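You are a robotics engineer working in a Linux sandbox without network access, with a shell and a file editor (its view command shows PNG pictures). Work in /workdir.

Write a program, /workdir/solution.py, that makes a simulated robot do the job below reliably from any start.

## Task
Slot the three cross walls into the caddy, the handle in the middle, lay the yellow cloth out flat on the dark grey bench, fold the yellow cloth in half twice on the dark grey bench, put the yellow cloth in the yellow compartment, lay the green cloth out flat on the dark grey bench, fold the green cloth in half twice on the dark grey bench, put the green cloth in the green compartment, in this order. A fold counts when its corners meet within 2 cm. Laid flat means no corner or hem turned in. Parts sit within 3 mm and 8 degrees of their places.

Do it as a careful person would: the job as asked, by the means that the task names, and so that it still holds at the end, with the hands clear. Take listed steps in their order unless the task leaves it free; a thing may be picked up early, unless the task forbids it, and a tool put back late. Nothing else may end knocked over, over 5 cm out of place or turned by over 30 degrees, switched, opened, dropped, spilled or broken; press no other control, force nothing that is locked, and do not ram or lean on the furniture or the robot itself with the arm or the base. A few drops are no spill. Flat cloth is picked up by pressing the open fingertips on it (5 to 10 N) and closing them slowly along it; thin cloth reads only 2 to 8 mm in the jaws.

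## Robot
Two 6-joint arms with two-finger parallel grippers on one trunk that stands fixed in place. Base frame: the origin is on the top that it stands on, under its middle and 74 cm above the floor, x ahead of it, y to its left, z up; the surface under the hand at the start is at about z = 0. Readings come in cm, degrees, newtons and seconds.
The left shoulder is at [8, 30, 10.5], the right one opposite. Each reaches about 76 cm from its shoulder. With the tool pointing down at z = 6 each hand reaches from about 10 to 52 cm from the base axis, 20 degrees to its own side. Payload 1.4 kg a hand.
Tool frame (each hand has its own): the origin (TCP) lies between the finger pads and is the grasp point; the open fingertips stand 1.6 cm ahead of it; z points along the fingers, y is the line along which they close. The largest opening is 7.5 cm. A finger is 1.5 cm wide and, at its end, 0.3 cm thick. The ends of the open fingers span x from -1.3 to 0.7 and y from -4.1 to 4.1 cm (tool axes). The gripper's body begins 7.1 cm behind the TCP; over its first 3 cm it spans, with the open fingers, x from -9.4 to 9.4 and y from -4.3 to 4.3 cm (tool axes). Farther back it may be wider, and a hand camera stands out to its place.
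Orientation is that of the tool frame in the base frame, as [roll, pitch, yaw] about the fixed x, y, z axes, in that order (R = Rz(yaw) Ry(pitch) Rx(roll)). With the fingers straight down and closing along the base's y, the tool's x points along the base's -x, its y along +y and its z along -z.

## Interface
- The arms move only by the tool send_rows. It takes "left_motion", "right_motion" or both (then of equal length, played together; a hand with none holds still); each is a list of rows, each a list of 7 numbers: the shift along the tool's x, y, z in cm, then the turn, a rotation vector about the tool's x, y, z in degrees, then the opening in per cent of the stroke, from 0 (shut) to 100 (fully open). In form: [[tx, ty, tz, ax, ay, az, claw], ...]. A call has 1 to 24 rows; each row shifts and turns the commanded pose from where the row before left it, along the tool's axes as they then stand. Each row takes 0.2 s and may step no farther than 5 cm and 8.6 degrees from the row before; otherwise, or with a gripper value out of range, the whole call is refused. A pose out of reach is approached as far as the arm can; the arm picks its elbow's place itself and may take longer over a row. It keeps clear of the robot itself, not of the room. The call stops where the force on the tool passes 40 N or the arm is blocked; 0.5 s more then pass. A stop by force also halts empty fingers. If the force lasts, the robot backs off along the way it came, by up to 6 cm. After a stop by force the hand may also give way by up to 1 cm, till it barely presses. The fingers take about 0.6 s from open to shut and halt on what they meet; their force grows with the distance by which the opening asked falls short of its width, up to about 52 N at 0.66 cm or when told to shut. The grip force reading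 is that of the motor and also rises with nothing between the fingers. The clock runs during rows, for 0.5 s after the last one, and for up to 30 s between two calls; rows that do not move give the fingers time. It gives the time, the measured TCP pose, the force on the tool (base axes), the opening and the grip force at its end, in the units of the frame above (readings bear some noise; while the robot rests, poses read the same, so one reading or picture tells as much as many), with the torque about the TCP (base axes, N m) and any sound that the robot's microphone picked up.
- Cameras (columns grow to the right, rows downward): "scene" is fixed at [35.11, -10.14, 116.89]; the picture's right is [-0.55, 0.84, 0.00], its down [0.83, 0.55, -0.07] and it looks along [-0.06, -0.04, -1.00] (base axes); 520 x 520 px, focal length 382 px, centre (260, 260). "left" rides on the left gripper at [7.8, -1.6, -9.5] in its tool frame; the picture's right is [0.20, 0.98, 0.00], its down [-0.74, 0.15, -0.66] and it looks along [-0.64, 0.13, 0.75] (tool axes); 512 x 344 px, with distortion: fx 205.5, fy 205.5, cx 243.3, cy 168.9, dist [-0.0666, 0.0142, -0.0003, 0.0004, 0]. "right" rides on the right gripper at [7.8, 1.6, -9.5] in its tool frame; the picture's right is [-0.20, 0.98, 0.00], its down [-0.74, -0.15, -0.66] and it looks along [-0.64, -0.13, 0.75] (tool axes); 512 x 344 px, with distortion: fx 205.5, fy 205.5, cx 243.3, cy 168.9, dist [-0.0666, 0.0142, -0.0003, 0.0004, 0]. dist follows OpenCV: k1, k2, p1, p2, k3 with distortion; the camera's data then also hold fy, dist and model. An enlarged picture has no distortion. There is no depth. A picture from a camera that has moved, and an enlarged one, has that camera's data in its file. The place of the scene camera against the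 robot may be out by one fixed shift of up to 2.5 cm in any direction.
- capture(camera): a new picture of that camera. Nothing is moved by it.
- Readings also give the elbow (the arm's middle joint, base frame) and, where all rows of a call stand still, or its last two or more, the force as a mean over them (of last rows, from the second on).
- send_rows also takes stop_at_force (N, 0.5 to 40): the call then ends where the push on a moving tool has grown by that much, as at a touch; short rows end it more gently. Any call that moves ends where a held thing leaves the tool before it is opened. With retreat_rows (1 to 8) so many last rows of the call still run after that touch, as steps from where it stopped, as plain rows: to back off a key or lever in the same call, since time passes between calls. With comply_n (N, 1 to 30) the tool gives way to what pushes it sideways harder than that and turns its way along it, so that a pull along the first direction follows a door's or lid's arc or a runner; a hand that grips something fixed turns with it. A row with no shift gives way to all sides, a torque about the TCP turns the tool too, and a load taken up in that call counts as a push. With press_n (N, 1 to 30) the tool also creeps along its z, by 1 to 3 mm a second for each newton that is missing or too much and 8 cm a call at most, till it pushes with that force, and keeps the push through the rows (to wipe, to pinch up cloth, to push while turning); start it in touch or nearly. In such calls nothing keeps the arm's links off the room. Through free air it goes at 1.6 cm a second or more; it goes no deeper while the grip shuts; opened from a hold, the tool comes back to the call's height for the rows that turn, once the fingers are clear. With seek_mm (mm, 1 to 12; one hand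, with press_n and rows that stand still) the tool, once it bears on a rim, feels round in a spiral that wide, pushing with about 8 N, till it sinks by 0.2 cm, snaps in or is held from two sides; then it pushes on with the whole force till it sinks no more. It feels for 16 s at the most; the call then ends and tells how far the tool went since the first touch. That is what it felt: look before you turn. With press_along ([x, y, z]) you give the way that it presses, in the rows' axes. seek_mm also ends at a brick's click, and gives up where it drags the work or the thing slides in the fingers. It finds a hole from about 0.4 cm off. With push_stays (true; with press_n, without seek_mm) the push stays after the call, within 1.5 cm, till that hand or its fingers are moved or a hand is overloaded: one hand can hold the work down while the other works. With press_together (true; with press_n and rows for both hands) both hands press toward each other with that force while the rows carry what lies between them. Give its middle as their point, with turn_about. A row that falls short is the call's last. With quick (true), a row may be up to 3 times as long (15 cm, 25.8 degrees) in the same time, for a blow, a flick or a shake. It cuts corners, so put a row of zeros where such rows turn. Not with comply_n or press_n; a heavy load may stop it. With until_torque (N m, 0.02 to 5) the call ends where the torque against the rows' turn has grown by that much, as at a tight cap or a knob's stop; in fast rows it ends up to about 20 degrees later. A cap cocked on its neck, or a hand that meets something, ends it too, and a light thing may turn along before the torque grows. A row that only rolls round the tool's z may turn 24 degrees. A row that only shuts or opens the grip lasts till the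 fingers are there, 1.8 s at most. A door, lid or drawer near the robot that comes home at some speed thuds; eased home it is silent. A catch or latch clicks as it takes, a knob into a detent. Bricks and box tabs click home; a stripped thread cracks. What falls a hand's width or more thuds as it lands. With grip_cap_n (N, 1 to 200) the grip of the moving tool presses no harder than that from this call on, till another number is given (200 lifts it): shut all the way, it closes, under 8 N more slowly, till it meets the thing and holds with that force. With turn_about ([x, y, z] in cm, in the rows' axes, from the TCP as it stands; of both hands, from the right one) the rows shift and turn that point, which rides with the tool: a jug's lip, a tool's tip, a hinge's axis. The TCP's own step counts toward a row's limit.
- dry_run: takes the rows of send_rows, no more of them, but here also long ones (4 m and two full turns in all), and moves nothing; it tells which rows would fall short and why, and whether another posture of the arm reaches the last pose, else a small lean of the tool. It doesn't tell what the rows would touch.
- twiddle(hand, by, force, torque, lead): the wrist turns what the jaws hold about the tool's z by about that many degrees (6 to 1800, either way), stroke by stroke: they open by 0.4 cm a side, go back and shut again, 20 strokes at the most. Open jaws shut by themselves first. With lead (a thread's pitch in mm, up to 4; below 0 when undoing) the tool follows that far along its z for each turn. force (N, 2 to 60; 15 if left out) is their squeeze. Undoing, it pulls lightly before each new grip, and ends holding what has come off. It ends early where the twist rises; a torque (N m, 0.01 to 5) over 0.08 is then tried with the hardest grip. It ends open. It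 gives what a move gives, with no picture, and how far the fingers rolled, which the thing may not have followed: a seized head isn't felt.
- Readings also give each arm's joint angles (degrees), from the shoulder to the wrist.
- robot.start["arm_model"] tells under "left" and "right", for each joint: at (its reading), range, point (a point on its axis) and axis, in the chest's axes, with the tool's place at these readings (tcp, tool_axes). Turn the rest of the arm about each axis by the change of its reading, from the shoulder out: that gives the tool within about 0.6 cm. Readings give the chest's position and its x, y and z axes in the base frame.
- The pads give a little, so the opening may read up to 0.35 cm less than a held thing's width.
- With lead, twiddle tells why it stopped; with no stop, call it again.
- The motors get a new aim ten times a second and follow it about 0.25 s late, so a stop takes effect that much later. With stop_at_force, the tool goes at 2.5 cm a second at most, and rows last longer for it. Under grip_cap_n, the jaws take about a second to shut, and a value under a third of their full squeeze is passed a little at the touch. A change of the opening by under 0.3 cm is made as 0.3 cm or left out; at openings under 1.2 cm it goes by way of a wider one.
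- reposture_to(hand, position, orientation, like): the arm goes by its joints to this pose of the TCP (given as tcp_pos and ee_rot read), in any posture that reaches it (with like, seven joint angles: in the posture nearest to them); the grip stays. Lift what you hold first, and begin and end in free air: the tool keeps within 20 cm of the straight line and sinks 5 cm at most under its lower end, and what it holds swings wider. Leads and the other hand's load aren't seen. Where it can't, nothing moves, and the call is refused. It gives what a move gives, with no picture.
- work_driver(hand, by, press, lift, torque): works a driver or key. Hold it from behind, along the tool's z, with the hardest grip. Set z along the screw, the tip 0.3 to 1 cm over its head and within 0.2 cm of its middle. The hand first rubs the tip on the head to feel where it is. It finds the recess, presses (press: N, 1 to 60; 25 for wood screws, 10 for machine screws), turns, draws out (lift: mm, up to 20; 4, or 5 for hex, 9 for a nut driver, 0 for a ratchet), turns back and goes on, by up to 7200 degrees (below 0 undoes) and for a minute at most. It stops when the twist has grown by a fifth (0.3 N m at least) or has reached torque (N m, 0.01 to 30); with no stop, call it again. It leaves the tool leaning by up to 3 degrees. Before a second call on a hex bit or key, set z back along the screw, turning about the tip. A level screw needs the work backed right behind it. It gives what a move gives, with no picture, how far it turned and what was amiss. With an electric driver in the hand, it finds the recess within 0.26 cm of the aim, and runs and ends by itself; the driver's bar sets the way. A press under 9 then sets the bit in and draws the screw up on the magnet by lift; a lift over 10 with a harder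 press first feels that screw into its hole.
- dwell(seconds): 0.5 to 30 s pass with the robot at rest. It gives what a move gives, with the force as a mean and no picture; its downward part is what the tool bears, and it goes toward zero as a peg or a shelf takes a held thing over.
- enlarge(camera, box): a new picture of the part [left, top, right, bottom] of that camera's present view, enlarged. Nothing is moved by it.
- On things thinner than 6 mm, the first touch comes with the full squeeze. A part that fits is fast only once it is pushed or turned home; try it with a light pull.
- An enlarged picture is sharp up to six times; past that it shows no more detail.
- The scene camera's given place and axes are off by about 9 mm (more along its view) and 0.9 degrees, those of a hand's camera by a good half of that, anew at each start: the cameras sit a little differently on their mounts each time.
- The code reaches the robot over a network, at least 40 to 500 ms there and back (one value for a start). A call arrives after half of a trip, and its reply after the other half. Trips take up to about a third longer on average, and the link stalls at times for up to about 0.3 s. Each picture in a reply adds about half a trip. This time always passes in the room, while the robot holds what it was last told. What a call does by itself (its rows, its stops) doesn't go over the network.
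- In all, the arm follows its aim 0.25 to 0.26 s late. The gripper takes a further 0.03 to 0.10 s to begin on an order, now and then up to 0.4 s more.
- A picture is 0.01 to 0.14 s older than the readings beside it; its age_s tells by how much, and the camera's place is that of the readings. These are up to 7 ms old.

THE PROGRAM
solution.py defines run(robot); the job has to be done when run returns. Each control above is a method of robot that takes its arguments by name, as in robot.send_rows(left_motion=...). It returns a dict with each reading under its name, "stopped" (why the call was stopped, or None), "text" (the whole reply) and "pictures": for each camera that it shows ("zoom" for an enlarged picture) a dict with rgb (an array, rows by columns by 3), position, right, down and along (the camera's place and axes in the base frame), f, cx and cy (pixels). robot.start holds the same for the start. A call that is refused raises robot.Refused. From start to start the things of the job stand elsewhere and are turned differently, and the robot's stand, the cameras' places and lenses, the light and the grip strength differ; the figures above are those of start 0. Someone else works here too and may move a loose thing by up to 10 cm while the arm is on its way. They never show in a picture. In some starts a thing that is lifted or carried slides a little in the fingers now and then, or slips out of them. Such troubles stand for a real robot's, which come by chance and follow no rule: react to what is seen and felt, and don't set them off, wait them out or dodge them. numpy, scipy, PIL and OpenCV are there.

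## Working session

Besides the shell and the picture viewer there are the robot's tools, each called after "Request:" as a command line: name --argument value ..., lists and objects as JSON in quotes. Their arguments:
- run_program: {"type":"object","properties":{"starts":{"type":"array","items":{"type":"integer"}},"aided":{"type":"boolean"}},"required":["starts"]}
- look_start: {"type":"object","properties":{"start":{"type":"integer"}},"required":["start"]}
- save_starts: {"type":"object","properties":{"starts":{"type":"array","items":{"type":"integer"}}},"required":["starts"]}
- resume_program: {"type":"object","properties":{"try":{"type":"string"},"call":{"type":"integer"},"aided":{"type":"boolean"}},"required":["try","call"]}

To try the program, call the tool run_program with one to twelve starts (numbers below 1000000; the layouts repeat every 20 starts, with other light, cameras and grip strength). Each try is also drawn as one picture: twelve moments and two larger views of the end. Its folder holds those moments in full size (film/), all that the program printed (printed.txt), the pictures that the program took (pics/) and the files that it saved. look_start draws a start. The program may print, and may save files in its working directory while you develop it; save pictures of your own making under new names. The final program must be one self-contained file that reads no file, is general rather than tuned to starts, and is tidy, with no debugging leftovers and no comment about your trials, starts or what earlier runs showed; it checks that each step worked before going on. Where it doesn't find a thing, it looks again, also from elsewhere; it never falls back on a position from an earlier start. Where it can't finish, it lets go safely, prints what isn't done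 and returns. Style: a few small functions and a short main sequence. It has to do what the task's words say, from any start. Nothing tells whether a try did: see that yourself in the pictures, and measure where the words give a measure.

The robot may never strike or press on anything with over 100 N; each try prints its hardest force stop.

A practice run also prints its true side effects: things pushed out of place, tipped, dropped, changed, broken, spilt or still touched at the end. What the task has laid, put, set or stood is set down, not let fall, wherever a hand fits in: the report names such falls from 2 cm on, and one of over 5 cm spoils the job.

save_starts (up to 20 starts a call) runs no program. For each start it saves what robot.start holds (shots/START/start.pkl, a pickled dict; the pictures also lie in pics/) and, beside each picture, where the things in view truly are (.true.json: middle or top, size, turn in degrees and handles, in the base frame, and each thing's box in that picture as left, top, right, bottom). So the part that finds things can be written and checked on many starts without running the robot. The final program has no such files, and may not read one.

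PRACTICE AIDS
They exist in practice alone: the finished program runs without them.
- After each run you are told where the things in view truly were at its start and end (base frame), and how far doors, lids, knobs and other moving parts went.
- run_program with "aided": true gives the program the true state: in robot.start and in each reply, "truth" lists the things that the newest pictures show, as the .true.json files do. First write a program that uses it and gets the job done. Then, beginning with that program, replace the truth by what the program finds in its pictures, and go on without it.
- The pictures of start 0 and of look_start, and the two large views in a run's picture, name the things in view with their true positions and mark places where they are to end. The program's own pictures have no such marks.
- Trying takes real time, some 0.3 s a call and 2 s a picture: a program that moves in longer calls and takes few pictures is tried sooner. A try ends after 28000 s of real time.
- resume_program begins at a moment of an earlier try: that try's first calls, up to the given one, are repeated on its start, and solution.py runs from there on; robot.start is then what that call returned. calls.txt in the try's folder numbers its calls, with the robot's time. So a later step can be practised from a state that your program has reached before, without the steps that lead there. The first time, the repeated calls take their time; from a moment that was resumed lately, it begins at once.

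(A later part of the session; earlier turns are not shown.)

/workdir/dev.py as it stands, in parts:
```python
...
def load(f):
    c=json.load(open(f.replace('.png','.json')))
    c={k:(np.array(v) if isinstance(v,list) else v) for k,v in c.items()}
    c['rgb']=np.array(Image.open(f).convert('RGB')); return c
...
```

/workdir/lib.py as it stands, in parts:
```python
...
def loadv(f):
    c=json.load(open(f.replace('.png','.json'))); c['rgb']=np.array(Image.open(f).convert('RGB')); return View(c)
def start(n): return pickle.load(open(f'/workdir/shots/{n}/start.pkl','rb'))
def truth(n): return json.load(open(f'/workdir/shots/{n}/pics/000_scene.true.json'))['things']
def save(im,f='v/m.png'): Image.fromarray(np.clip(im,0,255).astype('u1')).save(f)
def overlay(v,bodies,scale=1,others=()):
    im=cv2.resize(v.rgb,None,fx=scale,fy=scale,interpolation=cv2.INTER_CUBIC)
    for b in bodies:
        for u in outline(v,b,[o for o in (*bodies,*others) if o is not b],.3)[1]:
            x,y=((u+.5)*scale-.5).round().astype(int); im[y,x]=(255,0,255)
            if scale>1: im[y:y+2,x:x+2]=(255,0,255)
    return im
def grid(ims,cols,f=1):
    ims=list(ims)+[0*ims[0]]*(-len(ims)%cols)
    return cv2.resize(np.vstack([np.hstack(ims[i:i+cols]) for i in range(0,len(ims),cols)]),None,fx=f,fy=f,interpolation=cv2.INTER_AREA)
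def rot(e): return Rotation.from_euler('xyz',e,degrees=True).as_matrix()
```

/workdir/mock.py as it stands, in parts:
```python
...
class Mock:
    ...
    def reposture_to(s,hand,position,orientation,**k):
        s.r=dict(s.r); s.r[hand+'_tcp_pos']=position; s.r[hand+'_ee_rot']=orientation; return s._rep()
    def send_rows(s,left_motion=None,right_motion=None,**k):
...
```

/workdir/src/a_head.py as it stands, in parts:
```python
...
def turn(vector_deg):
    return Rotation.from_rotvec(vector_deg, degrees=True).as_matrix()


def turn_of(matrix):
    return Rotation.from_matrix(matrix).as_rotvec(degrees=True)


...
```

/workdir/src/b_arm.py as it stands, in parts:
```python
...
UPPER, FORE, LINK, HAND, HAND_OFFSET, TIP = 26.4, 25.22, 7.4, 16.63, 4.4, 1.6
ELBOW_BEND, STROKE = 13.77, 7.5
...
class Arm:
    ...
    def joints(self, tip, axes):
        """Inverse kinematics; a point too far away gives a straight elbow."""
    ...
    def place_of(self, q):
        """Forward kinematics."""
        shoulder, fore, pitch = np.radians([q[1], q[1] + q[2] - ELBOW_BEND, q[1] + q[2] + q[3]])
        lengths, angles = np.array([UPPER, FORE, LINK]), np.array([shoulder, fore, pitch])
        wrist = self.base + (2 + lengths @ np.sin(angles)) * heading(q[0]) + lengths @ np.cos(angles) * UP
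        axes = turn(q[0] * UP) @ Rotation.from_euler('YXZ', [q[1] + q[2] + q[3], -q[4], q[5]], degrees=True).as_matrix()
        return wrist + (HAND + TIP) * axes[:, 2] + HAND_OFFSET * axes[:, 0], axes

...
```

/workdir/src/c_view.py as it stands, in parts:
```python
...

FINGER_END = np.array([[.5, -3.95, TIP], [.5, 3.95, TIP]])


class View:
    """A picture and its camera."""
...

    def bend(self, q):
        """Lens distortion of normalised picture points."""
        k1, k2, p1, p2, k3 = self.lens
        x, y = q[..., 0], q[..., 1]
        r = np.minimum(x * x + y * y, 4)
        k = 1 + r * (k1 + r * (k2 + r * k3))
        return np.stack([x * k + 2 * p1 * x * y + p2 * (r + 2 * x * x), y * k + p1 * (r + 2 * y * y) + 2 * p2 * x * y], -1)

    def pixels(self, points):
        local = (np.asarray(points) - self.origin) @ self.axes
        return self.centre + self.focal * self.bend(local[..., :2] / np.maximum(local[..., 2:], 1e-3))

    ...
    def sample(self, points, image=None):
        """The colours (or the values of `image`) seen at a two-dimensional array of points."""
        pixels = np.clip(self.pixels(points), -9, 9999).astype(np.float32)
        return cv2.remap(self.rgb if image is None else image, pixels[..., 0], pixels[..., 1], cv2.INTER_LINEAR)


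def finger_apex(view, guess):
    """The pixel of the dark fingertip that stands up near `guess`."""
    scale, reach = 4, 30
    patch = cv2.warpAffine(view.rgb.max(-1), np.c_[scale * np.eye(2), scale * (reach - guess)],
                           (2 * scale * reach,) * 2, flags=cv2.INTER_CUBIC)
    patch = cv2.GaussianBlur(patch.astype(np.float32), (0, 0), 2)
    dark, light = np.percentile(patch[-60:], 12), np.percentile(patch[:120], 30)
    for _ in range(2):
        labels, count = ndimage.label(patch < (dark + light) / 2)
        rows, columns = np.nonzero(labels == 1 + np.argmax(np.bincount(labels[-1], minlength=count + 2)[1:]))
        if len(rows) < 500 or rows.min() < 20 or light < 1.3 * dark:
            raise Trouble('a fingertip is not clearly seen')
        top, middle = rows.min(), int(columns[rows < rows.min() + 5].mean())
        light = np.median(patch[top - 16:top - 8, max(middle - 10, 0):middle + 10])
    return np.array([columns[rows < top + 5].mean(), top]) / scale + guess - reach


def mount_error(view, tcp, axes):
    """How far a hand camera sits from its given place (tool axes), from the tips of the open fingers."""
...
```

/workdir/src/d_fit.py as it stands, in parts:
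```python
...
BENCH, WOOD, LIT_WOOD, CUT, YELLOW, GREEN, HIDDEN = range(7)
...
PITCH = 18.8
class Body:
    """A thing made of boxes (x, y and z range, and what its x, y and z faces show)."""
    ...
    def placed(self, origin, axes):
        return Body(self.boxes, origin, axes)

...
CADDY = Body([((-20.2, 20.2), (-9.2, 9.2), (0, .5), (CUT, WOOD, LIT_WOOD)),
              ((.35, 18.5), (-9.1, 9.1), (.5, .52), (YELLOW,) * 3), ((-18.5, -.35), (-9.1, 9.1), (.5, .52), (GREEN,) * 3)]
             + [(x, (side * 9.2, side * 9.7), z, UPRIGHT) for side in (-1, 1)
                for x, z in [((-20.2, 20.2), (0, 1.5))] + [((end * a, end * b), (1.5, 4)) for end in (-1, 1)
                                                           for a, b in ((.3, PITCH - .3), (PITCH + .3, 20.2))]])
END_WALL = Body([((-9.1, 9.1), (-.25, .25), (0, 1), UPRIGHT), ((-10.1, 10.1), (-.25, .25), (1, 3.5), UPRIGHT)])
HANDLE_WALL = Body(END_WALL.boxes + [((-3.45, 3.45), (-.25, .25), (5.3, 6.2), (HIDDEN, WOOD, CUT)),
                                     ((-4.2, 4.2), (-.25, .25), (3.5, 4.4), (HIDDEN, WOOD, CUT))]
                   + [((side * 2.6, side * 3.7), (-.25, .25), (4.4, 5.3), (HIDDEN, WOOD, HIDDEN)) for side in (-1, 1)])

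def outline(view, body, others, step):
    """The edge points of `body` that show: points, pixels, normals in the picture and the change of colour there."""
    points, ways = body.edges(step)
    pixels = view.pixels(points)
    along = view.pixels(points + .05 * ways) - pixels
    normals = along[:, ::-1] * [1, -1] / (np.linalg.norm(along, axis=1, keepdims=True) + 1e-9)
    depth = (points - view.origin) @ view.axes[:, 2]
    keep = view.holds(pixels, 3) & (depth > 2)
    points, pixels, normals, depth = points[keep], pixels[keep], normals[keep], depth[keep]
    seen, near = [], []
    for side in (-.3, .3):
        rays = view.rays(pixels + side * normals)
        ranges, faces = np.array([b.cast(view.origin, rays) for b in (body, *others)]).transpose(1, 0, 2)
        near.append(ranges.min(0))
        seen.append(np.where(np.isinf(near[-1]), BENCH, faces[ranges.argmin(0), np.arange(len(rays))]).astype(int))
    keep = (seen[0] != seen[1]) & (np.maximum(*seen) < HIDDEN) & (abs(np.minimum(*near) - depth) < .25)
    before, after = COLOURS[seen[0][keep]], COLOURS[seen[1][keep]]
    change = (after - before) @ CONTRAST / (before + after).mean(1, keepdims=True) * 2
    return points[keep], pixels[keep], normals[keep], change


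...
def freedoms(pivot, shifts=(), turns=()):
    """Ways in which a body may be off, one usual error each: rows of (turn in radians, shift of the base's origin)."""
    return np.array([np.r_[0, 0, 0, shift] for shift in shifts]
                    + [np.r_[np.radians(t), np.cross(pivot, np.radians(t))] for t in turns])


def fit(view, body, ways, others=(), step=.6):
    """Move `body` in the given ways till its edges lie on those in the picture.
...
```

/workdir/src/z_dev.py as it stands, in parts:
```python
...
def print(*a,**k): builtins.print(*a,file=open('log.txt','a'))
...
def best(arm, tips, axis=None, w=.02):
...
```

View /workdir/v/m.png

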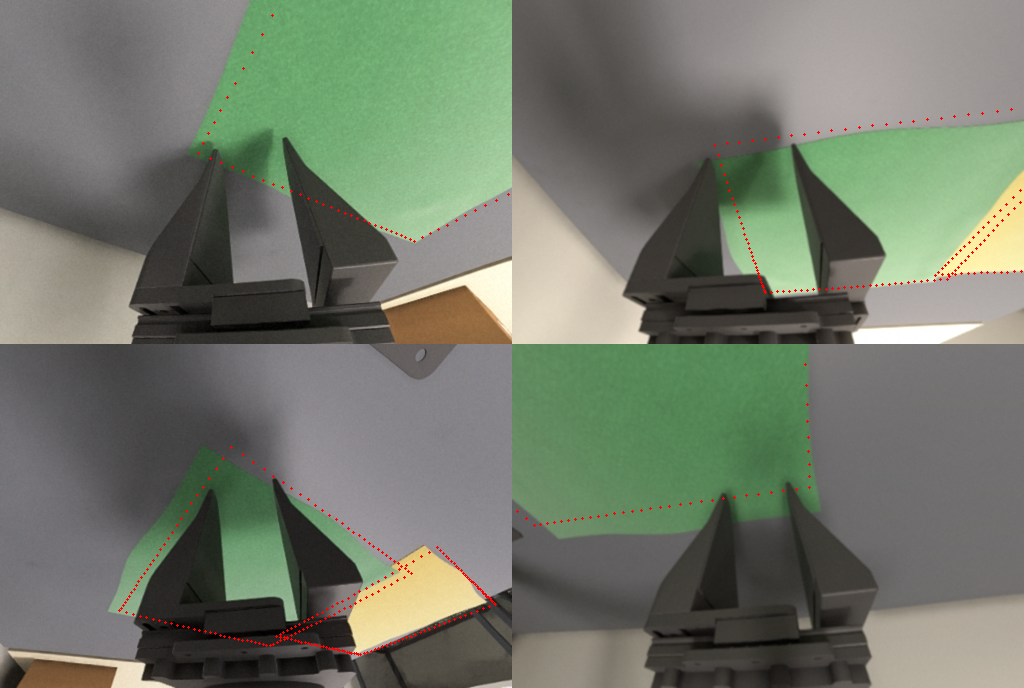

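```bash
cd /workdir; cat > t6.py <<'E'
from lib import *
out=pickle.load(open('calfit.pkl','rb'))
class Ar(Arm):
    def __init__(s,name): s.name=name; s.base=np.array([6., 30. if name == 'left' else -30., 10.5])
MO=np.array([7.779,1.621,-9.427]); MR=turn([-29.5, -36.26, 96.82])
ims=[]
def model(a,q,x):
    d=x[:6].copy(); l=np.sin(np.radians([q[1], q[1] + q[2] - ELBOW_BEND, q[1] + q[2] + q[3]]))
    d[1]+=x[11]*(l[0]+.6*l[1]+.2*l[2]); d[2]+=x[12]*(l[1]+.3*l[2]); d[3]+=x[13]*l[2]
    p,R=a.place_of(q+d); return p+x[6:9],R@turn([x[9],x[10],0])
for n in out:
  for h in ('left','right'):
    a=Ar(h); D=[o for o in out[n] if o[0]==h]; s=start(n)
    Q=np.array([a.joints(o[1],o[2]) for o in D])
    def res(x):
        r=[]
        for q,o in zip(Q,D):
            p,R=model(a,q,x); r.append(np.r_[(p-o[3]),.3*turn_of(R@o[4].T)])
        return np.r_[np.ravel(r),.15*x/np.r_[[2]*6,1.5,1.5,1.5,.4,.4,.5,.5,.5]]
    f=optimize.least_squares(res,np.zeros(14)); x=f.x; r=f.fun[:-14].reshape(-1,6)
    print(n,h,x,np.sqrt((r**2).mean(0))/[1,1,1,.3,.3,.3])
  v0=View(s['pictures']['right']); R0=v0.axes@MR.T; fix=mount_error(v0,v0.origin-R0@MO,R0)
  f=sorted(glob.glob(f'runs/012_start{n}/pics/*_right.png'))[1]
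  v=loadv(f); R=v.axes@MR.T; tip=v.origin-R@MO+TIP*R[:,2]; q=a.joints(tip,R); p,R2=model(a,q,x)
  v.origin=p-TIP*R2[:,2]+R2@(MO+fix); v.axes=R2@MR
  im=v.rgb.copy()
  for t in truth(n):
        if 'own_corners' in t:
            C=np.array(t['own_corners'])
            P=np.concatenate([np.linspace(C[i],C[(i+1)%4],30) for i in range(4)]); P[:,2]=.1
            for u in v.pixels(P):
                if abs(u).max()<1000: cv2.circle(im,(int(u[0]),int(u[1])),1,(255,0,0),-1)
  ims.append(im)
save(grid(ims,2,.8))
E
python3 t6.py
```

```text
1 left [-0.28 -0.17  0.2   0.98  1.47  4.    0.16 -0.43 -0.02 -0.28 -0.13  0.25  0.12  0.35] [0.11 0.1  0.11 0.33 0.18 0.18]
1 right [-0.36 -0.03  0.14 -0.77  0.43  3.45 -0.51 -0.25 -0.11  0.07  0.21  0.06  0.11  0.16] [0.08 0.09 0.12 0.18 0.22 0.16]
5 left [ 0.18  0.18  0.52 -2.45  0.73  0.91 -1.03 -0.18  0.39 -0.19 -0.64  0.13  0.1   0.37] [0.12 0.14 0.14 0.36 0.22 0.2 ]
5 right [ 0.21  0.15  0.1   2.42 -1.8  -1.83  0.8   0.5  -0.14  0.46 -0.08  0.1   0.03  0.14] [0.09 0.07 0.11 0.19 0.2  0.15]
6 left [ 0.01  0.4   0.38  0.46  1.72  2.49 -0.07 -0.48  0.23 -0.38 -0.43  0.18  0.03  0.39] [0.15 0.16 0.19 0.5  0.22 0.22]
6 right [-0.25  0.17  0.33  2.94  0.87 -1.94  1.1  -0.06 -0.11 -0.07 -0.13  0.12  0.03  0.17] [0.08 0.07 0.09 0.15 0.21 0.17]
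10 left [-0.04 -0.08 -0.25 -2.14  0.43  2.27 -1.11 -0.17  0.11 -0.05 -0.17  0.28  0.07  0.35] [0.11 0.19 0.14 0.44 0.16 0.23]
10 right [ 0.27  0.21  0.32  2.87 -0.93 -0.31  1.05 -0.02 -0.27  0.39  0.37  0.08 -0.01  0.2 ] [0.09 0.08 0.15 0.22 0.2  0.19]
```

View /workdir/v/m.png

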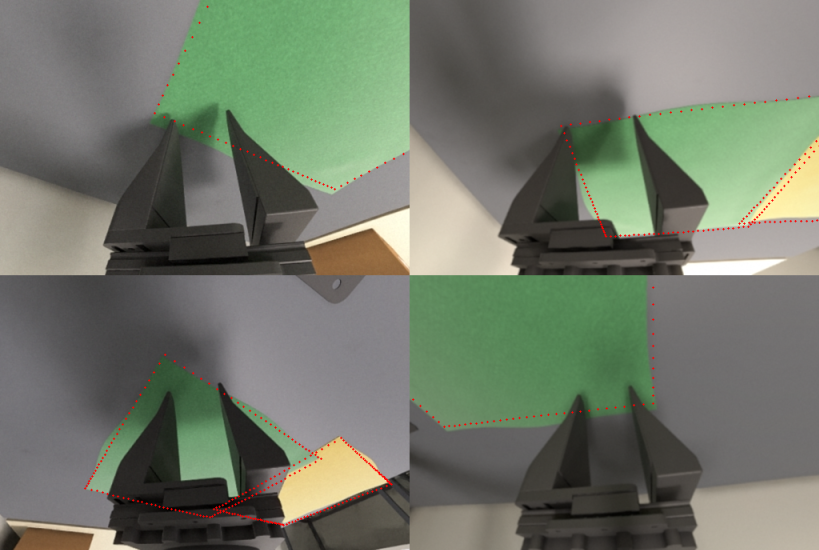

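```bash
cd /workdir; mkdir -p old; cp -r src old/src1; git init -q 2>/dev/null; cat > src/a_head.py <<'E'
"""Slot the cross walls into the caddy, then fold both cloths twice and put each in its compartment.

Lengths are in cm and angles in degrees, in the robot's base frame.
"""
import copy
import itertools

import cv2
import numpy as np
from scipy import ndimage, optimize
from scipy.spatial.transform import Rotation

X, Y, UP = np.eye(3)


class Trouble(Exception):
    """A step that cannot be done or did not work."""


class Stopped(Trouble):
    """A move that the robot cut short."""


class Slipped(Stopped):
    """A held thing left the fingers."""


def unit(v):
    return np.asarray(v, float) / max(np.linalg.norm(v), 1e-9)


def heading(deg):
    return np.array([np.cos(np.radians(deg)), np.sin(np.radians(deg)), 0.])


def bearing(v):
    return np.degrees(np.arctan2(v[1], v[0]))


def wrap(deg, period=360):
    return (deg + period / 2) % period - period / 2


def at(p, z=0.):
    return np.array([p[0], p[1], z], float)


def dist(p, q):
    return float(np.hypot(p[0] - q[0], p[1] - q[1]))


def turn(vector):
    return Rotation.from_rotvec(vector, degrees=True).as_matrix()


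def turn_of(matrix):
    return Rotation.from_matrix(matrix).as_rotvec(degrees=True)


def tool(yaw, lean=0.):
    """Tool axes with the fingers leaning by `lean` toward `yaw`, the camera behind them."""
    c, s = np.cos(np.radians(lean)), np.sin(np.radians(lean))
    ahead = heading(yaw)
    return np.column_stack([-c * ahead - s * UP, np.cross(UP, ahead), s * ahead - c * UP])
E
cat > src/b_arm.py <<'E'


# ---------------------------------------------------------------- arms

LINKS = np.array([26.4, 25.22, 7.4])
SHOULDER, HAND, HAND_OFFSET, TIP, STROKE, ELBOW_BEND = 2., 16.63, 4.4, 1.6, 7.5, 13.77
JOINT_LOW = np.array([-145, -88, ELBOW_BEND, -88, -88, -118])
JOINT_HIGH = np.array([145, 118, 175, 88, 88, 118])
DEAD_BAND = np.array([.35, .85, .8, .75, .8, .6])
SAG = np.array([[0, 0, 0], [.13, .08, .03], [0, .06, .02], [0, 0, .25], [0, 0, 0], [0, 0, 0]])


def link_angles(q):
    return np.radians([q[1], q[1] + q[2] - ELBOW_BEND, q[1] + q[2] + q[3]])


def forward(base, q):
    """The fingertip point and tool axes at these joint angles."""
    angles = link_angles(q)
    wrist = base + (SHOULDER + LINKS @ np.sin(angles)) * heading(q[0]) + LINKS @ np.cos(angles) * UP
    axes = turn(q[0] * UP) @ Rotation.from_euler('YXZ', [q[1] + q[2] + q[3], -q[4], q[5]], degrees=True).as_matrix()
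    return wrist + axes @ [HAND_OFFSET, 0, HAND + TIP], axes


def inverse(base, tip, axes):
    """The joint angles for a pose; a point too far away gives a straight elbow."""
    upper, fore, link = LINKS
    z, wrist = axes[:, 2], tip - axes @ [HAND_OFFSET, 0, HAND + TIP] - base
    out = unit(at(wrist))
    pitch = np.arctan2(z @ out, z[2]) % (2 * np.pi)
    a, b = wrist @ out - SHOULDER - link * np.sin(pitch), wrist[2] - link * np.cos(pitch)
    elbow = np.arccos(np.clip((a * a + b * b - upper ** 2 - fore ** 2) / (2 * upper * fore), -1, 1))
    shoulder = np.arctan2(a, b) - np.arctan2(fore * np.sin(elbow), upper + fore * np.cos(elbow))
    x = np.cos(pitch) * out - np.sin(pitch) * UP
    q = np.degrees([np.arctan2(out[1], out[0]), shoulder, elbow, pitch - shoulder - elbow,
                    np.arcsin(z[1] * out[0] - z[0] * out[1]), np.arctan2(-axes[:, 1] @ x, axes[:, 0] @ x)])
    return q + [0, 0, ELBOW_BEND, -ELBOW_BEND, 0, 0]


class Arm:
    """One arm. A pose is (fingertip point, tool axes) as it truly is, once `error` has been measured."""

    def __init__(self, robot, name):
        self.robot, self.name, self.reply = robot, name, robot.start
        self.side = 1 if name == 'left' else -1
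        self.base = np.array([6., 30. * self.side, 10.5])
        self.error = np.zeros(15)  # joint offsets, shift of the base, shift and turn of the camera
        self.opening = self.width
        self.anchor()

    def read(self, what):
        return np.array(self.reply[f'{self.name}_{what}'])

    @property
    def width(self):
        return float(self.read('gripper_width'))

    @property
    def reading(self):
        axes = Rotation.from_euler('xyz', self.read('ee_rot'), degrees=True).as_matrix()
        return self.read('tcp_pos') + TIP * axes[:, 2], axes

    @property
    def pose(self):
        return self.true(self.reading)

    def true(self, reading):
        q = inverse(self.base, *reading)
        return forward(self.base + self.error[6:9], q + self.error[:6] + SAG @ np.sin(link_angles(q)))

    def joints(self, tip, axes):
        """What the joints read at a true pose."""
        q = inverse(self.base + self.error[6:9], tip, axes)
        return q - self.error[:6] - SAG @ np.sin(link_angles(q))

    def margin(self, tip, axes):
        """Degrees left to the nearest joint limit."""
        q = self.joints(tip, axes)
        return min((q - JOINT_LOW).min(), (JOINT_HIGH - q).min(), q[2] - ELBOW_BEND - 10)

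    def anchor(self):
        """Make the commanded pose a known one: the present pose."""
        tip, axes = self.command = self.reading
        self.aim, self.lead = self.pose, np.zeros(6)
        try:
            self.reply = self.robot.reposture_to(
                hand=self.name, position=(tip - TIP * axes[:, 2]).tolist(),
                orientation=Rotation.from_matrix(axes).as_euler('xyz', degrees=True).tolist())
        except self.robot.Refused:
            pass

    def attitude(self, tip, axes):
        """The tool's lean outward, lean sideways and roll, as seen from the arm's base."""
        local = turn([0, -180, 0]) @ turn(-bearing(tip - self.base) * UP) @ axes
        return Rotation.from_matrix(local).as_euler('YXZ', degrees=True) * [-1, 1, 1]

    def reaching(self, tip, attitude):
        """The pose with this attitude, leant farther out and rolled back where the joints need it."""
        out, side, roll = attitude
        while out < 80:
            axes = turn(bearing(tip - self.base) * UP) @ Rotation.from_euler(
                'YXZ', [180 - out, side, roll], degrees=True).as_matrix()
            q = self.joints(tip, axes)
            if abs(q[5]) > JOINT_HIGH[5] - 2 and abs(roll) > 1:
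                roll -= np.sign(roll)
            elif q[3] > JOINT_HIGH[3] - 2 or q[2] < ELBOW_BEND + 12:
                out += .5
            elif self.margin(tip, axes) > 1.9:
                return tip, axes
            else:
                break
        raise Trouble(f'the {self.name} hand cannot reach {tip.round(1)}')

    def between(self, start, end, count):
        """Poses and openings along the straight line between two stops."""
        a, b = self.attitude(*start[:2]), self.attitude(*end[:2])
        return [(*self.reaching(start[0] + t * (end[0] - start[0]), a + t * (b - a)), start[2] + t * (end[2] - start[2]))
                for t in np.arange(1, count + 1) / count]

    def row(self, q):
        """The row that takes the commanded pose to these joint readings."""
        (p, a), (r, b) = self.command, forward(self.base, np.clip(q, JOINT_LOW + .5, JOINT_HIGH - .5))
        self.command = r, b
        shift = a.T @ (r - TIP * b[:, 2] - p + TIP * a[:, 2])
        return [*shift.tolist(), *turn_of(a.T @ b).tolist(), float(np.clip(100 * self.opening / STROKE, 0, 100))]

    def rows(self, poses):
        """Rows through the poses; each joint is led by its dead band in the way it turns."""
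        rows, last = [], self.joints(*self.aim)
        for tip, axes, self.opening in poses:
            q = self.joints(tip, axes)
            self.lead = self.lead + np.clip(np.clip(self.lead + 8 * (q - last), -DEAD_BAND, DEAD_BAND) - self.lead, -.9, .9)
            rows.append(self.row(q + self.lead))
            last, self.aim = q, (tip, axes)
        return rows

    def move(self, *stops, **how):
        drive({self: stops}, **how)

    def route(self, tip, axes, height, opening=None):
        """Stops that lead up to `height`, round the arm's base and down to the pose."""
        start = self.aim[0]
        ends = np.array([[dist(p, self.base), bearing(p - self.base), *self.attitude(p, a)]
                         for p, a in (self.aim, (tip, axes))])
        stops = [(at(start, max(start[2], height)),)]
        for t in (1 / 3, 2 / 3, 1):
            radius, angle, *attitude = ends[0] + t * (ends[1] - ends[0])
            z = max(height, start[2] + t * (tip[2] - start[2]))
            stops.append((*self.reaching(at(self.base + radius * heading(angle), z), attitude), opening))
        return stops + [(tip, axes)]


def send(rows, **options):
    """Play rows for one arm or both; a stop leaves the commanded pose unknown, so it is set anew."""
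    arms = list(rows)
    for i in range(0, len(rows[arms[0]]), 24):
        reply = arms[0].robot.send_rows(**{a.name + '_motion': rows[a][i:i + 24] for a in arms}, **options)
        for arm in arms:
            arm.reply = reply
        if reply['stopped'] or 'out of reach' in reply['text']:
            for arm in arms:
                arm.opening = rows[arm][i][6] * STROKE / 100
                arm.anchor()
            why = str(reply['stopped'] or 'a pose was out of reach')
            raise (Slipped if 'left the tool' in why else Stopped)(why)


def drive(plans, step=3.4, spin=6., grip=2.5, **options):
    """Move arms together through stops (tip, axes, opening); None keeps what was before."""
    paths = {arm: [(*arm.aim, arm.opening)] for arm in plans}
    for stops in itertools.zip_longest(*plans.values(), fillvalue=()):
        ends = {arm: tuple(old if new is None else new for old, new in zip(paths[arm][-1], (*stop, None, None, None)))
                for arm, stop in zip(plans, stops)}
        count = 1
        while True:
            legs = {arm: arm.between(paths[arm][-1], ends[arm], count) for arm in plans}
            need = max(max(np.linalg.norm(b[0] - a[0]) / step, np.linalg.norm(turn_of(a[1].T @ b[1])) / spin,
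                           abs(b[2] - a[2]) / grip)
                       for arm in plans for a, b in zip(paths[arm][-1:] + legs[arm], legs[arm]))
            if need <= 1.001 or count > 150:
                break
            count = int(np.ceil(count * need - .001))
        for arm in plans:
            paths[arm] += legs[arm]
    send({arm: arm.rows(paths[arm][1:]) for arm in plans}, **options)


def settle(*arms, within=.15, tries=3):
    """Work the arms, in free air, up to the poses they were aimed at."""
    for _ in range(tries):
        rows = {}
        for arm in arms:
            off, twist = arm.aim[0] - arm.pose[0], turn_of(arm.aim[1] @ arm.pose[1].T)
            if np.linalg.norm(off) < within and np.linalg.norm(twist) < 4 * within:
                continue
            goal, now, start = arm.joints(*arm.aim), arm.joints(*arm.pose), inverse(arm.base, *arm.command)
            lag, way = start - now, np.sign(goal - now)
            arm.lead = np.where(abs(goal - now) > .12, way * np.clip(way * lag, DEAD_BAND, 2.5 * DEAD_BAND), .5 * lag)
            rows[arm] = [arm.row(start + t * (goal + arm.lead - start)) for t in (.5, 1, 1)]
        if not rows:
            return
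        send(rows)
E
cat > t7.py <<'E'
from lib import *
import runpy
old=runpy.run_path('/dev/stdin') if 0 else None
rng=np.random.default_rng(0); base=np.array([6,-30,10.5]); e=0
for i in range(200):
    q=rng.uniform([-140,-20,40,-20,-40,-110],[140,50,120,85,40,110]); p,R=forward(base,q)
    if dist(p,base)>20: e=max(e,abs(inverse(base,p,R)-q).max())
print(e)
s=start(0); print(inverse(base,np.array(s['right_tcp_pos'])+TIP*rot(s['right_ee_rot'])[:,2],rot(s['right_ee_rot'])),s['right_joint angles'])
for l in open('runs/013_start5/calls.txt').readlines()[:4]: print(l[:300])
E
python3 t7.py
```

```text
8.526512829121202e-14
[ 0.59 25.35 73.73 81.4   0.81  0.99] [0.6, 25.3, 0.0, 73.7, 81.4, 89.2, 1.0]
1 0.8 s reposture_to

2 1.6 s reposture_to

3 6.5 s send_rows

4 6.6 s capture
```

```bash
cd /workdir; python3 - <<'E'
s=open('src/c_view.py').read()
s=s.replace("FINGER_END = np.array([[.5, -3.95, TIP], [.5, 3.95, TIP]])\n\n\n","\n")
s=s[:s.index('def finger_apex')].rstrip()+'\n'
s=s.replace('''    def bend(self, q):''','''    def moved(self, pivot, to, twist):
        """The same picture from a camera turned about `pivot` and carried along with it."""
        view = copy.copy(self)
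        view.origin, view.axes = to + twist @ (self.origin - pivot), twist @ self.axes
        return view

    def bend(self, q):''')
s+='''

def mounted(arm, view, reading):
    """A hand camera's picture, with the camera where it truly was."""
    tip, axes = arm.true(reading)
    return view.moved(reading[0], tip + axes @ arm.error[9:12], axes @ turn(arm.error[12:]) @ reading[1].T)


def capture(robot, camera):
    return View(robot.capture(camera=camera)['pictures'][camera])


def enlarge(robot, camera, view, points):
    """A new picture of the part of `view` that holds the points."""
    pixels = view.pixels(points).reshape(-1, 2)
    half = np.clip((np.ptp(pixels, axis=0) / view.size).max() / 2, 1 / 12, 1 / 2) * view.size
    middle = np.clip((pixels.min(0) + pixels.max(0)) / 2, half, view.size - half)
    box = [int(round(v)) for v in (*(middle - half), *(middle + half))]
    return View(robot.enlarge(camera=camera, box=box)['pictures']['zoom'])


def look(arm):
    return mounted(arm, capture(arm.robot, arm.name), arm.reading)
'''
open('src/c_view.py','w').write(s)
E
cat > src/e_calibrate.py <<'E'


# ---------------------------------------------------------------- measuring the robot's own errors

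FINGER_ENDS = np.array([[.5, -3.95, 0], [.5, 3.95, 0]])
USUAL_ERROR = np.array([.3, .25, .3, 2.2, 2, 2.5, .8, .8, .25, .5, .35, .5, .35, .35, .35])


def finger_apex(view, guess):
    """The pixel of the dark fingertip that stands up near `guess`, or None."""
    scale, reach = 4, 30
    patch = cv2.warpAffine(view.rgb.max(-1), np.c_[scale * np.eye(2), scale * (reach - guess)],
                           (2 * scale * reach,) * 2, flags=cv2.INTER_CUBIC)
    patch = cv2.GaussianBlur(patch.astype(np.float32), (0, 0), 2)
    dark, light = np.percentile(patch[-60:], 12), np.percentile(patch[:120], 30)
    for _ in range(2):
        labels, count = ndimage.label(patch < (dark + light) / 2)
        rows, columns = np.nonzero(labels == 1 + np.argmax(np.bincount(labels[-1], minlength=count + 2)[1:]))
        if len(rows) < 500 or rows.min() < 20 or light < 1.3 * dark:
            return None
        top, middle = rows.min(), int(columns[rows < rows.min() + 5].mean())
        light = np.median(patch[top - 16:top - 8, max(middle - 10, 0):middle + 10])
    return np.array([columns[rows < top + 5].mean(), top]) / scale + guess - reach


class Sighting:
    """What one hand picture shows of the open fingers and of the caddy."""

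    def __init__(self, arm, view, caddy):
        self.arm, self.view, self.reading = arm, view, arm.reading
        view, tips = self.expected()
        self.tips = [finger_apex(view, guess) for guess in tips]
        body, self.share, _ = fit(view, caddy, freedoms(view.origin, 1.8 * np.eye(3), 3 * np.eye(3)))
        self.place, self.axes = (body.origin - view.origin) @ view.axes, view.axes.T @ body.axes

    def expected(self):
        view, (tip, axes) = mounted(self.arm, self.view, self.reading), self.arm.true(self.reading)
        return view, view.pixels(tip + FINGER_ENDS @ axes.T)

    def misfit(self, caddy):
        """How far the picture is from what the arm's errors and the caddy's place predict, in usual errors."""
        view, tips = self.expected()
        off = [(seen - tip) / .6 if seen is not None else (0, 0) for seen, tip in zip(self.tips, tips)]
        if self.share < .25:
            return np.r_[np.ravel(off), np.zeros(6)]
        twist, tip = caddy.axes @ (view.axes @ self.axes).T, self.arm.true(self.reading)[0]
        return np.r_[np.ravel(off), (caddy.origin + twist @ (tip - view.origin - view.axes @ self.place) - tip) / .15,
                     turn_of(twist) / .3]


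def solve_errors(arms, sightings, caddy):
    """Set the arms' errors to those that explain the sightings best; gives the caddy and each sighting's misfit."""
    def apply(x):
        for arm, error in zip(arms, x[3:].reshape(len(arms), -1)):
            arm.error = error * USUAL_ERROR
        return caddy.placed(caddy.origin + at(x), turn(x[2] * UP) @ caddy.axes)

    def misfits(x):
        body = apply(x)
        off = np.concatenate([s.misfit(body) for s in sightings])
        return np.r_[off / (1 + (off / 2) ** 2) ** .25, x[:3] / 5, x[3:]]

    caddy = apply(optimize.least_squares(misfits, np.zeros(3 + 15 * len(arms)), ftol=1e-4).x)
    return caddy, [abs(s.misfit(caddy)[4:]).max() if s.share >= .25 else np.inf for s in sightings]
E
cat > t8.py <<'E'
from lib import *
import time
M={'right':(np.array([7.779, 1.621, -9.47]),turn([-29.5, -36.26, 96.82])),'left':(np.array([7.779, -1.621, -9.47]),turn([-34.35, -27.98, 74.69]))}
class Ar(Arm):
    reading=None
    def __init__(s,name): s.name=name; s.base=np.array([6., 30. if name == 'left' else -30., 10.5]); s.error=np.zeros(15)
rng=np.random.default_rng(0)
for n in (1,5,6,10):
    cad=[t for t in truth(n) if t['name']=='cloth caddy'][0]['centre']
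    arms={h:Ar(h) for h in M}; S={h:[] for h in M}
    for h,pic,r,lead in pickle.load(open(f'runs/013_start{n}/cal.pkl','rb')):
        v=View(pic); R=v.axes@M[h][1].T; arms[h].reading=(v.origin-R@M[h][0]+TIP*R[:,2],R)
        c0=CADDY.placed(at(cad)+at(rng.normal(0,2,2)),turn(rng.normal(0,1)*UP))
        S[h].append(Sighting(arms[h],v,c0))
    al=S['right']+S['left']
    c,m=solve_errors(list(arms.values()),al,c0); print(n,c.origin-at(cad),turn_of(c.axes)[2]); print('  ',np.array(m).round(0)); print('  ',np.array([s.share for s in al]))
    for a in arms.values(): print('  ',a.error, np.sqrt((np.array([s.misfit(c) for s in S[a.name]])**2).mean(0)).round(1))
    for k in (2,3):
        E=[]
        for i in range(4):
            t=time.time(); sub=[s for h in S for s in rng.choice(S[h],k,replace=False)]
            c,_=solve_errors(list(arms.values()),sub,c0)
            E+=[s.misfit(c)[4:]*[.15,.15,.15,.3,.3,.3] for s,mm in zip(al,m) if mm<6]
        print('   k',k,np.sqrt((np.array(E)**2).mean(0)),np.abs(E).max(0),time.time()-t)
E
python3 t8.py
```

```text
1 [0.16 0.48 0.  ] 0.3742436636085699
   [1. 0. 2. 1. 0. 1. 1. 2. 2. 2. 1. 1. 1. 1. 1. 1. 2. 1. 1. 2. 1. 1. 0. 2. 1. 2. 1. 1. 1. 2. 1. 2.]
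   [0.52 0.6  0.58 0.56 0.58 0.63 0.63 0.65 0.65 0.64 0.54 0.53 0.56 0.61 0.65 0.66 0.44 0.61 0.62 0.58 0.6  0.57 0.61 0.61 0.66 0.46 0.64 0.56 0.51 0.49 0.62 0.51]
   [-0.07 -0.    0.05 -0.7   0.35  3.53 -0.19  0.11 -0.09 -0.29 -0.58  0.6   0.08  0.13 -0.15] [19.4 12.2 20.  12.4  0.5  0.6  0.9  0.6  0.6  0.5]
   [ 0.1   0.01  0.08  1.1   1.55  4.03  0.15 -0.1  -0.08  0.48 -0.11 -0.3  -0.28 -0.17  0.02] [26.2 11.8 22.6 10.1  0.7  0.8  0.8  1.   0.5  0.7]
   k 2 [0.28 0.31 0.19 0.38 0.33 0.22] [1.32 2.35 0.91 1.23 1.09 0.64] 0.6709542274475098
   k 3 [0.59 0.23 0.21 0.35 0.33 0.2 ] [2.75 1.18 0.79 1.15 1.24 0.6 ] 0.8621461391448975
5 [ 0.13 -0.24  0.  ] -0.28664842180286326
   [1. 1. 1. 1. 1. 2. 2. 1. 1. 1. 0. 1. 1. 1. 1. 0. 2. 2. 0. 1. 1. 1. 1. 1. 3. 1. 2. 1. 1. 2. 2. 1.]
   [0.42 0.59 0.53 0.55 0.53 0.54 0.56 0.55 0.47 0.47 0.5  0.46 0.56 0.57 0.61 0.56 0.66 0.51 0.52 0.64 0.7  0.63 0.67 0.4  0.41 0.65 0.52 0.65 0.67 0.64 0.47 0.65]
   [-0.11  0.11  0.07  2.43 -1.86 -2.06  0.73  0.35 -0.09  0.58  0.4  -0.04  0.46 -0.14  0.18] [16.3 10.2 15.2 11.3  0.7  0.5  0.7  0.6  0.6  0.5]
   [-0.01  0.13  0.07 -1.89  0.79  1.08 -0.74 -0.44  0.08 -0.61  0.56  0.24 -0.16 -0.67 -0.05] [27.3 18.  17.1  4.6  0.9  0.9  0.9  1.1  0.6  0.7]
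   k 2 [0.17 0.18 0.14 0.53 0.51 0.23] [0.6  0.64 0.4  1.72 1.38 0.78] 1.207371473312378
   k 3 [0.21 0.28 0.18 0.53 0.34 0.23] [0.93 1.75 0.63 2.06 1.29 0.93] 1.9046316146850586
6 [-0.5   0.34  0.  ] -0.0010371147258479265
   [2. 1. 1. 1. 1. 1. 1. 1. 1. 0. 1. 1. 1. 2. 0. 1. 2. 3. 1. 1. 2. 1. 1. 1. 3. 3. 1. 3. 1. 2. 2. 2.]
   [0.51 0.59 0.58 0.6  0.59 0.62 0.63 0.58 0.52 0.55 0.53 0.63 0.67 0.65 0.61 0.59 0.54 0.42 0.44 0.52 0.51 0.38 0.48 0.48 0.38 0.39 0.5  0.37 0.53 0.52 0.46 0.41]
   [-0.19  0.17  0.13  3.1   0.84 -1.67  0.64  0.26 -0.12  0.08 -0.04 -0.51 -0.05 -0.16 -0.24] [ 0.3  0.3 13.7  7.4  0.6  0.5  0.6  0.5  0.7  0.6]
   [ 0.1   0.29  0.09  0.85  1.81  2.9  -0.54 -0.24  0.02 -0.1   0.13 -0.18 -0.36 -0.49 -0.35] [20.5 15.9 18.5  7.4  1.   1.1  1.3  1.7  0.6  0.8]
   k 2 [0.22 0.18 0.19 0.51 0.44 0.28] [0.58 0.54 0.63 1.54 1.33 0.74] 0.9484150409698486
   k 3 [0.18 0.16 0.16 0.6  0.28 0.21] [0.94 0.54 0.43 2.32 0.88 0.52] 1.722538948059082
10 [0.18 0.03 0.  ] -0.3816651378242891
   [ 2.  1.  2.  2.  1.  2.  2.  1.  1.  2.  1.  0.  1.  1.  1.  1.  2.  4.  1.  3.  2. inf  1.  1.  3.  2.  2.  1.  1.  1.  2.  1.]
   [0.39 0.45 0.46 0.45 0.48 0.48 0.48 0.47 0.42 0.38 0.43 0.43 0.49 0.48 0.48 0.49 0.52 0.37 0.35 0.43 0.4  0.19 0.38 0.38 0.28 0.26 0.4  0.33 0.5  0.41 0.39 0.4 ]
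   [-0.13  0.18  0.16  2.94 -1.04 -0.73  0.93  0.17 -0.29  0.25 -0.07 -0.26  0.33  0.31  0.38] [ 0.8  0.7 20.4  7.   0.7  0.6  1.1  0.8  0.7  0.6]
   [-0.03  0.15  0.   -2.46  0.42  2.29 -0.96 -0.19  0.19 -0.32 -0.2   0.75 -0.   -0.21  0.42] [19.4  7.3 25.6 16.6  0.7  1.3  0.9  1.7  0.5  0.8]
   k 2 [0.19 0.23 0.18 0.55 0.37 0.26] [0.53 0.84 0.45 1.73 1.13 0.65] 0.9039769172668457
   k 3 [0.36 0.28 0.19 0.47 0.23 0.27] [1.37 1.12 0.6  1.36 0.58 0.64] 2.012730836868286
```

```bash
cd /workdir; python3 - <<'E'
s=open('src/d_fit.py').read()
s=s.replace('''

def outline(view''','''REST = Body([((-5.6, 5.6), (-4.3, 4.3), (0, .5), (CUT, CUT, WOOD))]
            + [((side * 4, side * 5.6), (-4.3, 4.3), (.5, 1.5), (WOOD, WOOD, WOOD)) for side in (-1, 1)])


def outline(view''')
s+='''

def on_bench(body, shift, turn_by):
    """The ways in which a thing that stands on the bench may be off."""
    return freedoms(body.origin, [shift * X, shift * Y], [turn_by * UP])


def tints(view):
    """How yellow, how green and how brown each pixel is, from 0 to 1."""
    r, g, b = cv2.GaussianBlur(view.rgb.astype(np.float32), (0, 0), .7).transpose(2, 0, 1)
    warm, green = (np.minimum(r, g) - b) / (np.maximum(r, g) + 20), (g - np.maximum(r, b)) / (g + 20)
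    return {'yellow': np.clip((warm - .2) / .12, 0, 1) * (r > .92 * g) * (g > .68 * r),
            'green': np.clip((green - .06) / .08, 0, 1),
            'brown': np.clip(((r - b) / (r + 20) - .1) / .1, 0, 1) * (r > g)}


def ground_grid(low, high, cell, z=0.):
    x, y = np.meshgrid(np.arange(low[0], high[0], cell), np.arange(low[1], high[1], cell), indexing='ij')
    return np.stack([x, y, np.full_like(x, z)], -1)


def within(local, half_x, half_y, middle_x=0.):
    return 1. * (abs(local[..., 0] - middle_x) < half_x) * (abs(local[..., 1]) < half_y)


def best_match(grid, maps, pattern, reach, angles):
    """The place, turn and score at which `pattern` (a weight for each map, from a thing's own x and y) fits best."""
    cell = grid[1, 0, 0] - grid[0, 0, 0]
    reach = round(reach / cell) * cell
    around, found = ground_grid((-reach, -reach), (reach + cell / 2,) * 2, cell), []
    for angle in angles:
        weights = pattern(around @ turn(angle * UP))
        score = sum(cv2.filter2D(np.float32(m), -1, np.float32(w), borderType=cv2.BORDER_CONSTANT) for m, w in zip(maps, weights))
        spot = np.unravel_index(score.argmax(), score.shape)
        found.append((score[spot] / np.maximum(weights, 0).sum(), angle, spot))
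    score, angle, spot = max(found)
    return at(grid[spot]), angle, score


def spot_caddy(view):
    """The caddy's rough place, from its two coloured floors."""
    def pattern(local):
        ring = within(local, 25, 14.5) - within(local, 21.5, 11)
        return [within(local, 9, 9, side * PITCH / 2) - ring for side in (1, -1)]

    grid, tint = ground_grid((-15, -45), (65, 45), 1, .5), tints(view)
    place, angle, score = best_match(grid, [view.sample(grid, tint[c]) for c in ('yellow', 'green')], pattern, 29, range(0, 360, 6))
    return CADDY.placed(place, turn(angle * UP)) if score > .4 else None


def spot_rest(view, caddy, walls):
    """The rough place of the rest; `walls` are the offsets of the walls that stand in it."""
    def pattern(local):
        def footprint(extra):
            return np.max([within(local, 5.6 + extra, 4.3 + extra)]
                          + [within(local - y * Y, 10.1 + extra, .7 + extra) for y in walls], 0)
        return [footprint(0) - .7 * (footprint(4) - footprint(1.5))]

    grid, tint = ground_grid((-15, -60), (60, 15), .5, 1.5), tints(view)
    brown = view.sample(grid, tint['brown']) * (1 - within((grid - caddy.origin) @ caddy.axes, 21, 10.5))
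    place, angle, score = best_match(grid, [brown], pattern, 17, range(-90, 90, 5))
    return REST.placed(place, turn(angle * UP)) if score > .35 else None
'''
open('src/d_fit.py','w').write(s)
E
cat > t9.py <<'E'
from lib import *
import time
ims=[]
for n in range(20):
    s=start(n); T={t['name']:t for t in truth(n)}; v=View(s['pictures']['scene']); t0=time.time()
    c=spot_caddy(v); c,q,_=fit(v,c,on_bench(c,1.5,3))
    true=CADDY.placed(at(T['cloth caddy']['centre']),np.eye(3))
    v2=v.moved(c.origin,true.origin,c.axes.T)
    r=spot_rest(v2,true,(-3.2,0,3.2))
    if r is None: print(n,'none'); continue
    boxes=REST.boxes+[(x,(y[0]+d,y[1]+d),(z[0]+.5,z[1]+.5),f) for w,d in ((END_WALL,-3.2),(HANDLE_WALL,0),(END_WALL,3.2)) for x,y,z,f in w.boxes]
    b=Body(boxes,r.origin,r.axes); b2,q2,_=fit(v2,b,on_bench(b,1,4))
    tr=at(T['wall rest']['centre'])
    print(n,c.origin-true.origin,'%.1f q %.2f'%(turn_of(c.axes)[2],q),'| rest',r.origin-tr,b2.origin-tr,'%.1f q %.2f'%(wrap(turn_of(b2.axes)[2]-T['handle wall']['yaw'],180),q2),'%.1f'%(time.time()-t0))
    u=v2.pixels(tr).astype(int); im=overlay(v2,[b2,true],3); x,y=np.clip(u*3-150,0,1560-300); ims.append(im[y:y+300,x:x+300])
save(grid(ims,5))
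E
python3 t9.py
```

```text
0 [-0.9   0.17  0.  ] -1.0 q 0.50 | rest [ 16.4 -40.2   0. ] [ 16.52 -38.05   0.  ] 21.5 q 0.07 1.7
1 [-0.73 -0.16  0.  ] 0.4 q 0.34 | rest [-0.5 -0.4  0. ] [-0.53 -0.39  0.  ] 0.7 q 0.34 1.6
2 [0.62 0.18 0.  ] 0.1 q 0.52 | rest [ 0.4 -0.6  0. ] [-0.14 -0.54  0.  ] 0.1 q 0.41 1.5
3 [-1.54  0.15  0.  ] -0.0 q 0.38 | rest [ 14.6 -39.3   0. ] [ 14.82 -38.65   0.  ] 10.5 q 0.08 1.7
4 [ 0.37 -1.33  0.  ] -0.1 q 0.55 | rest [0.4 0.  0. ] [-0.07 -0.37  0.  ] 0.2 q 0.28 1.6
5 [ 0.49 -0.13  0.  ] -0.3 q 0.37 | rest [-0.2 -0.6  0. ] [ 0.02 -0.6  -0.  ] 0.1 q 0.30 1.5
6 [3.5  1.21 0.  ] -1.4 q 0.41 | rest [ 0.2 -0.3  0. ] [ 0.01 -0.53 -0.  ] -0.1 q 0.54 1.5
7 [-0.45  1.27  0.  ] 0.1 q 0.50 | rest [ 0.  -0.4  0. ] [-0.01 -0.36  0.  ] -0.3 q 0.34 1.7
8 [0.24 0.29 0.  ] 0.3 q 0.31 | rest [-0.5 -1.5  0. ] [ 0.07 -1.31  0.  ] 0.1 q 0.33 1.8
9 [0.77 0.09 0.  ] 0.8 q 0.41 | rest [-0.4 -0.4  0. ] [ 0.08 -0.47  0.  ] -0.1 q 0.42 1.4
10 [0.45 0.77 0.  ] 0.9 q 0.22 | rest [ 0.3 -1.1  0. ] [-0.11 -0.97  0.  ] -0.8 q 0.40 1.5
11 [-2.57  0.66  0.  ] 0.3 q 0.36 | rest [ 0.4 -0.5  0. ] [ 0.06 -0.54  0.  ] 0.4 q 0.35 1.4
12 [-2.12 -0.73  0.  ] 0.6 q 0.38 | rest [ 0.2 -0.3  0. ] [ 0.13 -0.5   0.  ] -0.6 q 0.29 1.5
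13 [0.07 1.23 0.  ] -0.7 q 0.52 | rest [-0.5 -0.4  0. ] [-0.02 -0.11  0.  ] -0.3 q 0.34 1.4
14 [0.15 0.1  0.  ] 0.4 q 0.55 | rest [-0.2 -0.4  0. ] [-0.01 -0.22  0.  ] 0.2 q 0.35 1.4
15 [-0.73  0.87  0.  ] -0.9 q 0.48 | rest [-0.3 -0.2  0. ] [ 0.1  -0.27  0.  ] 0.1 q 0.35 1.4
16 [ 1.78 -0.68  0.  ] 0.5 q 0.29 | rest [-0.1 -0.8  0. ] [ 0.12 -0.59  0.  ] -0.8 q 0.46 1.4
17 [1.38 0.7  0.  ] 0.3 q 0.36 | rest [ 0.3 -0.7  0. ] [ 0.   -0.64  0.  ] 0.2 q 0.48 1.4
18 [-0.97  0.61  0.  ] 0.5 q 0.60 | rest [-0.2 -0.3  0. ] [ 0.11 -0.3   0.  ] 0.5 q 0.45 1.4
19 [-1.05 -0.92  0.  ] -0.5 q 0.27 | rest [  8.9 -34.    0. ] [  8.98 -33.47   0.  ] 41.1 q 0.06 1.4
```

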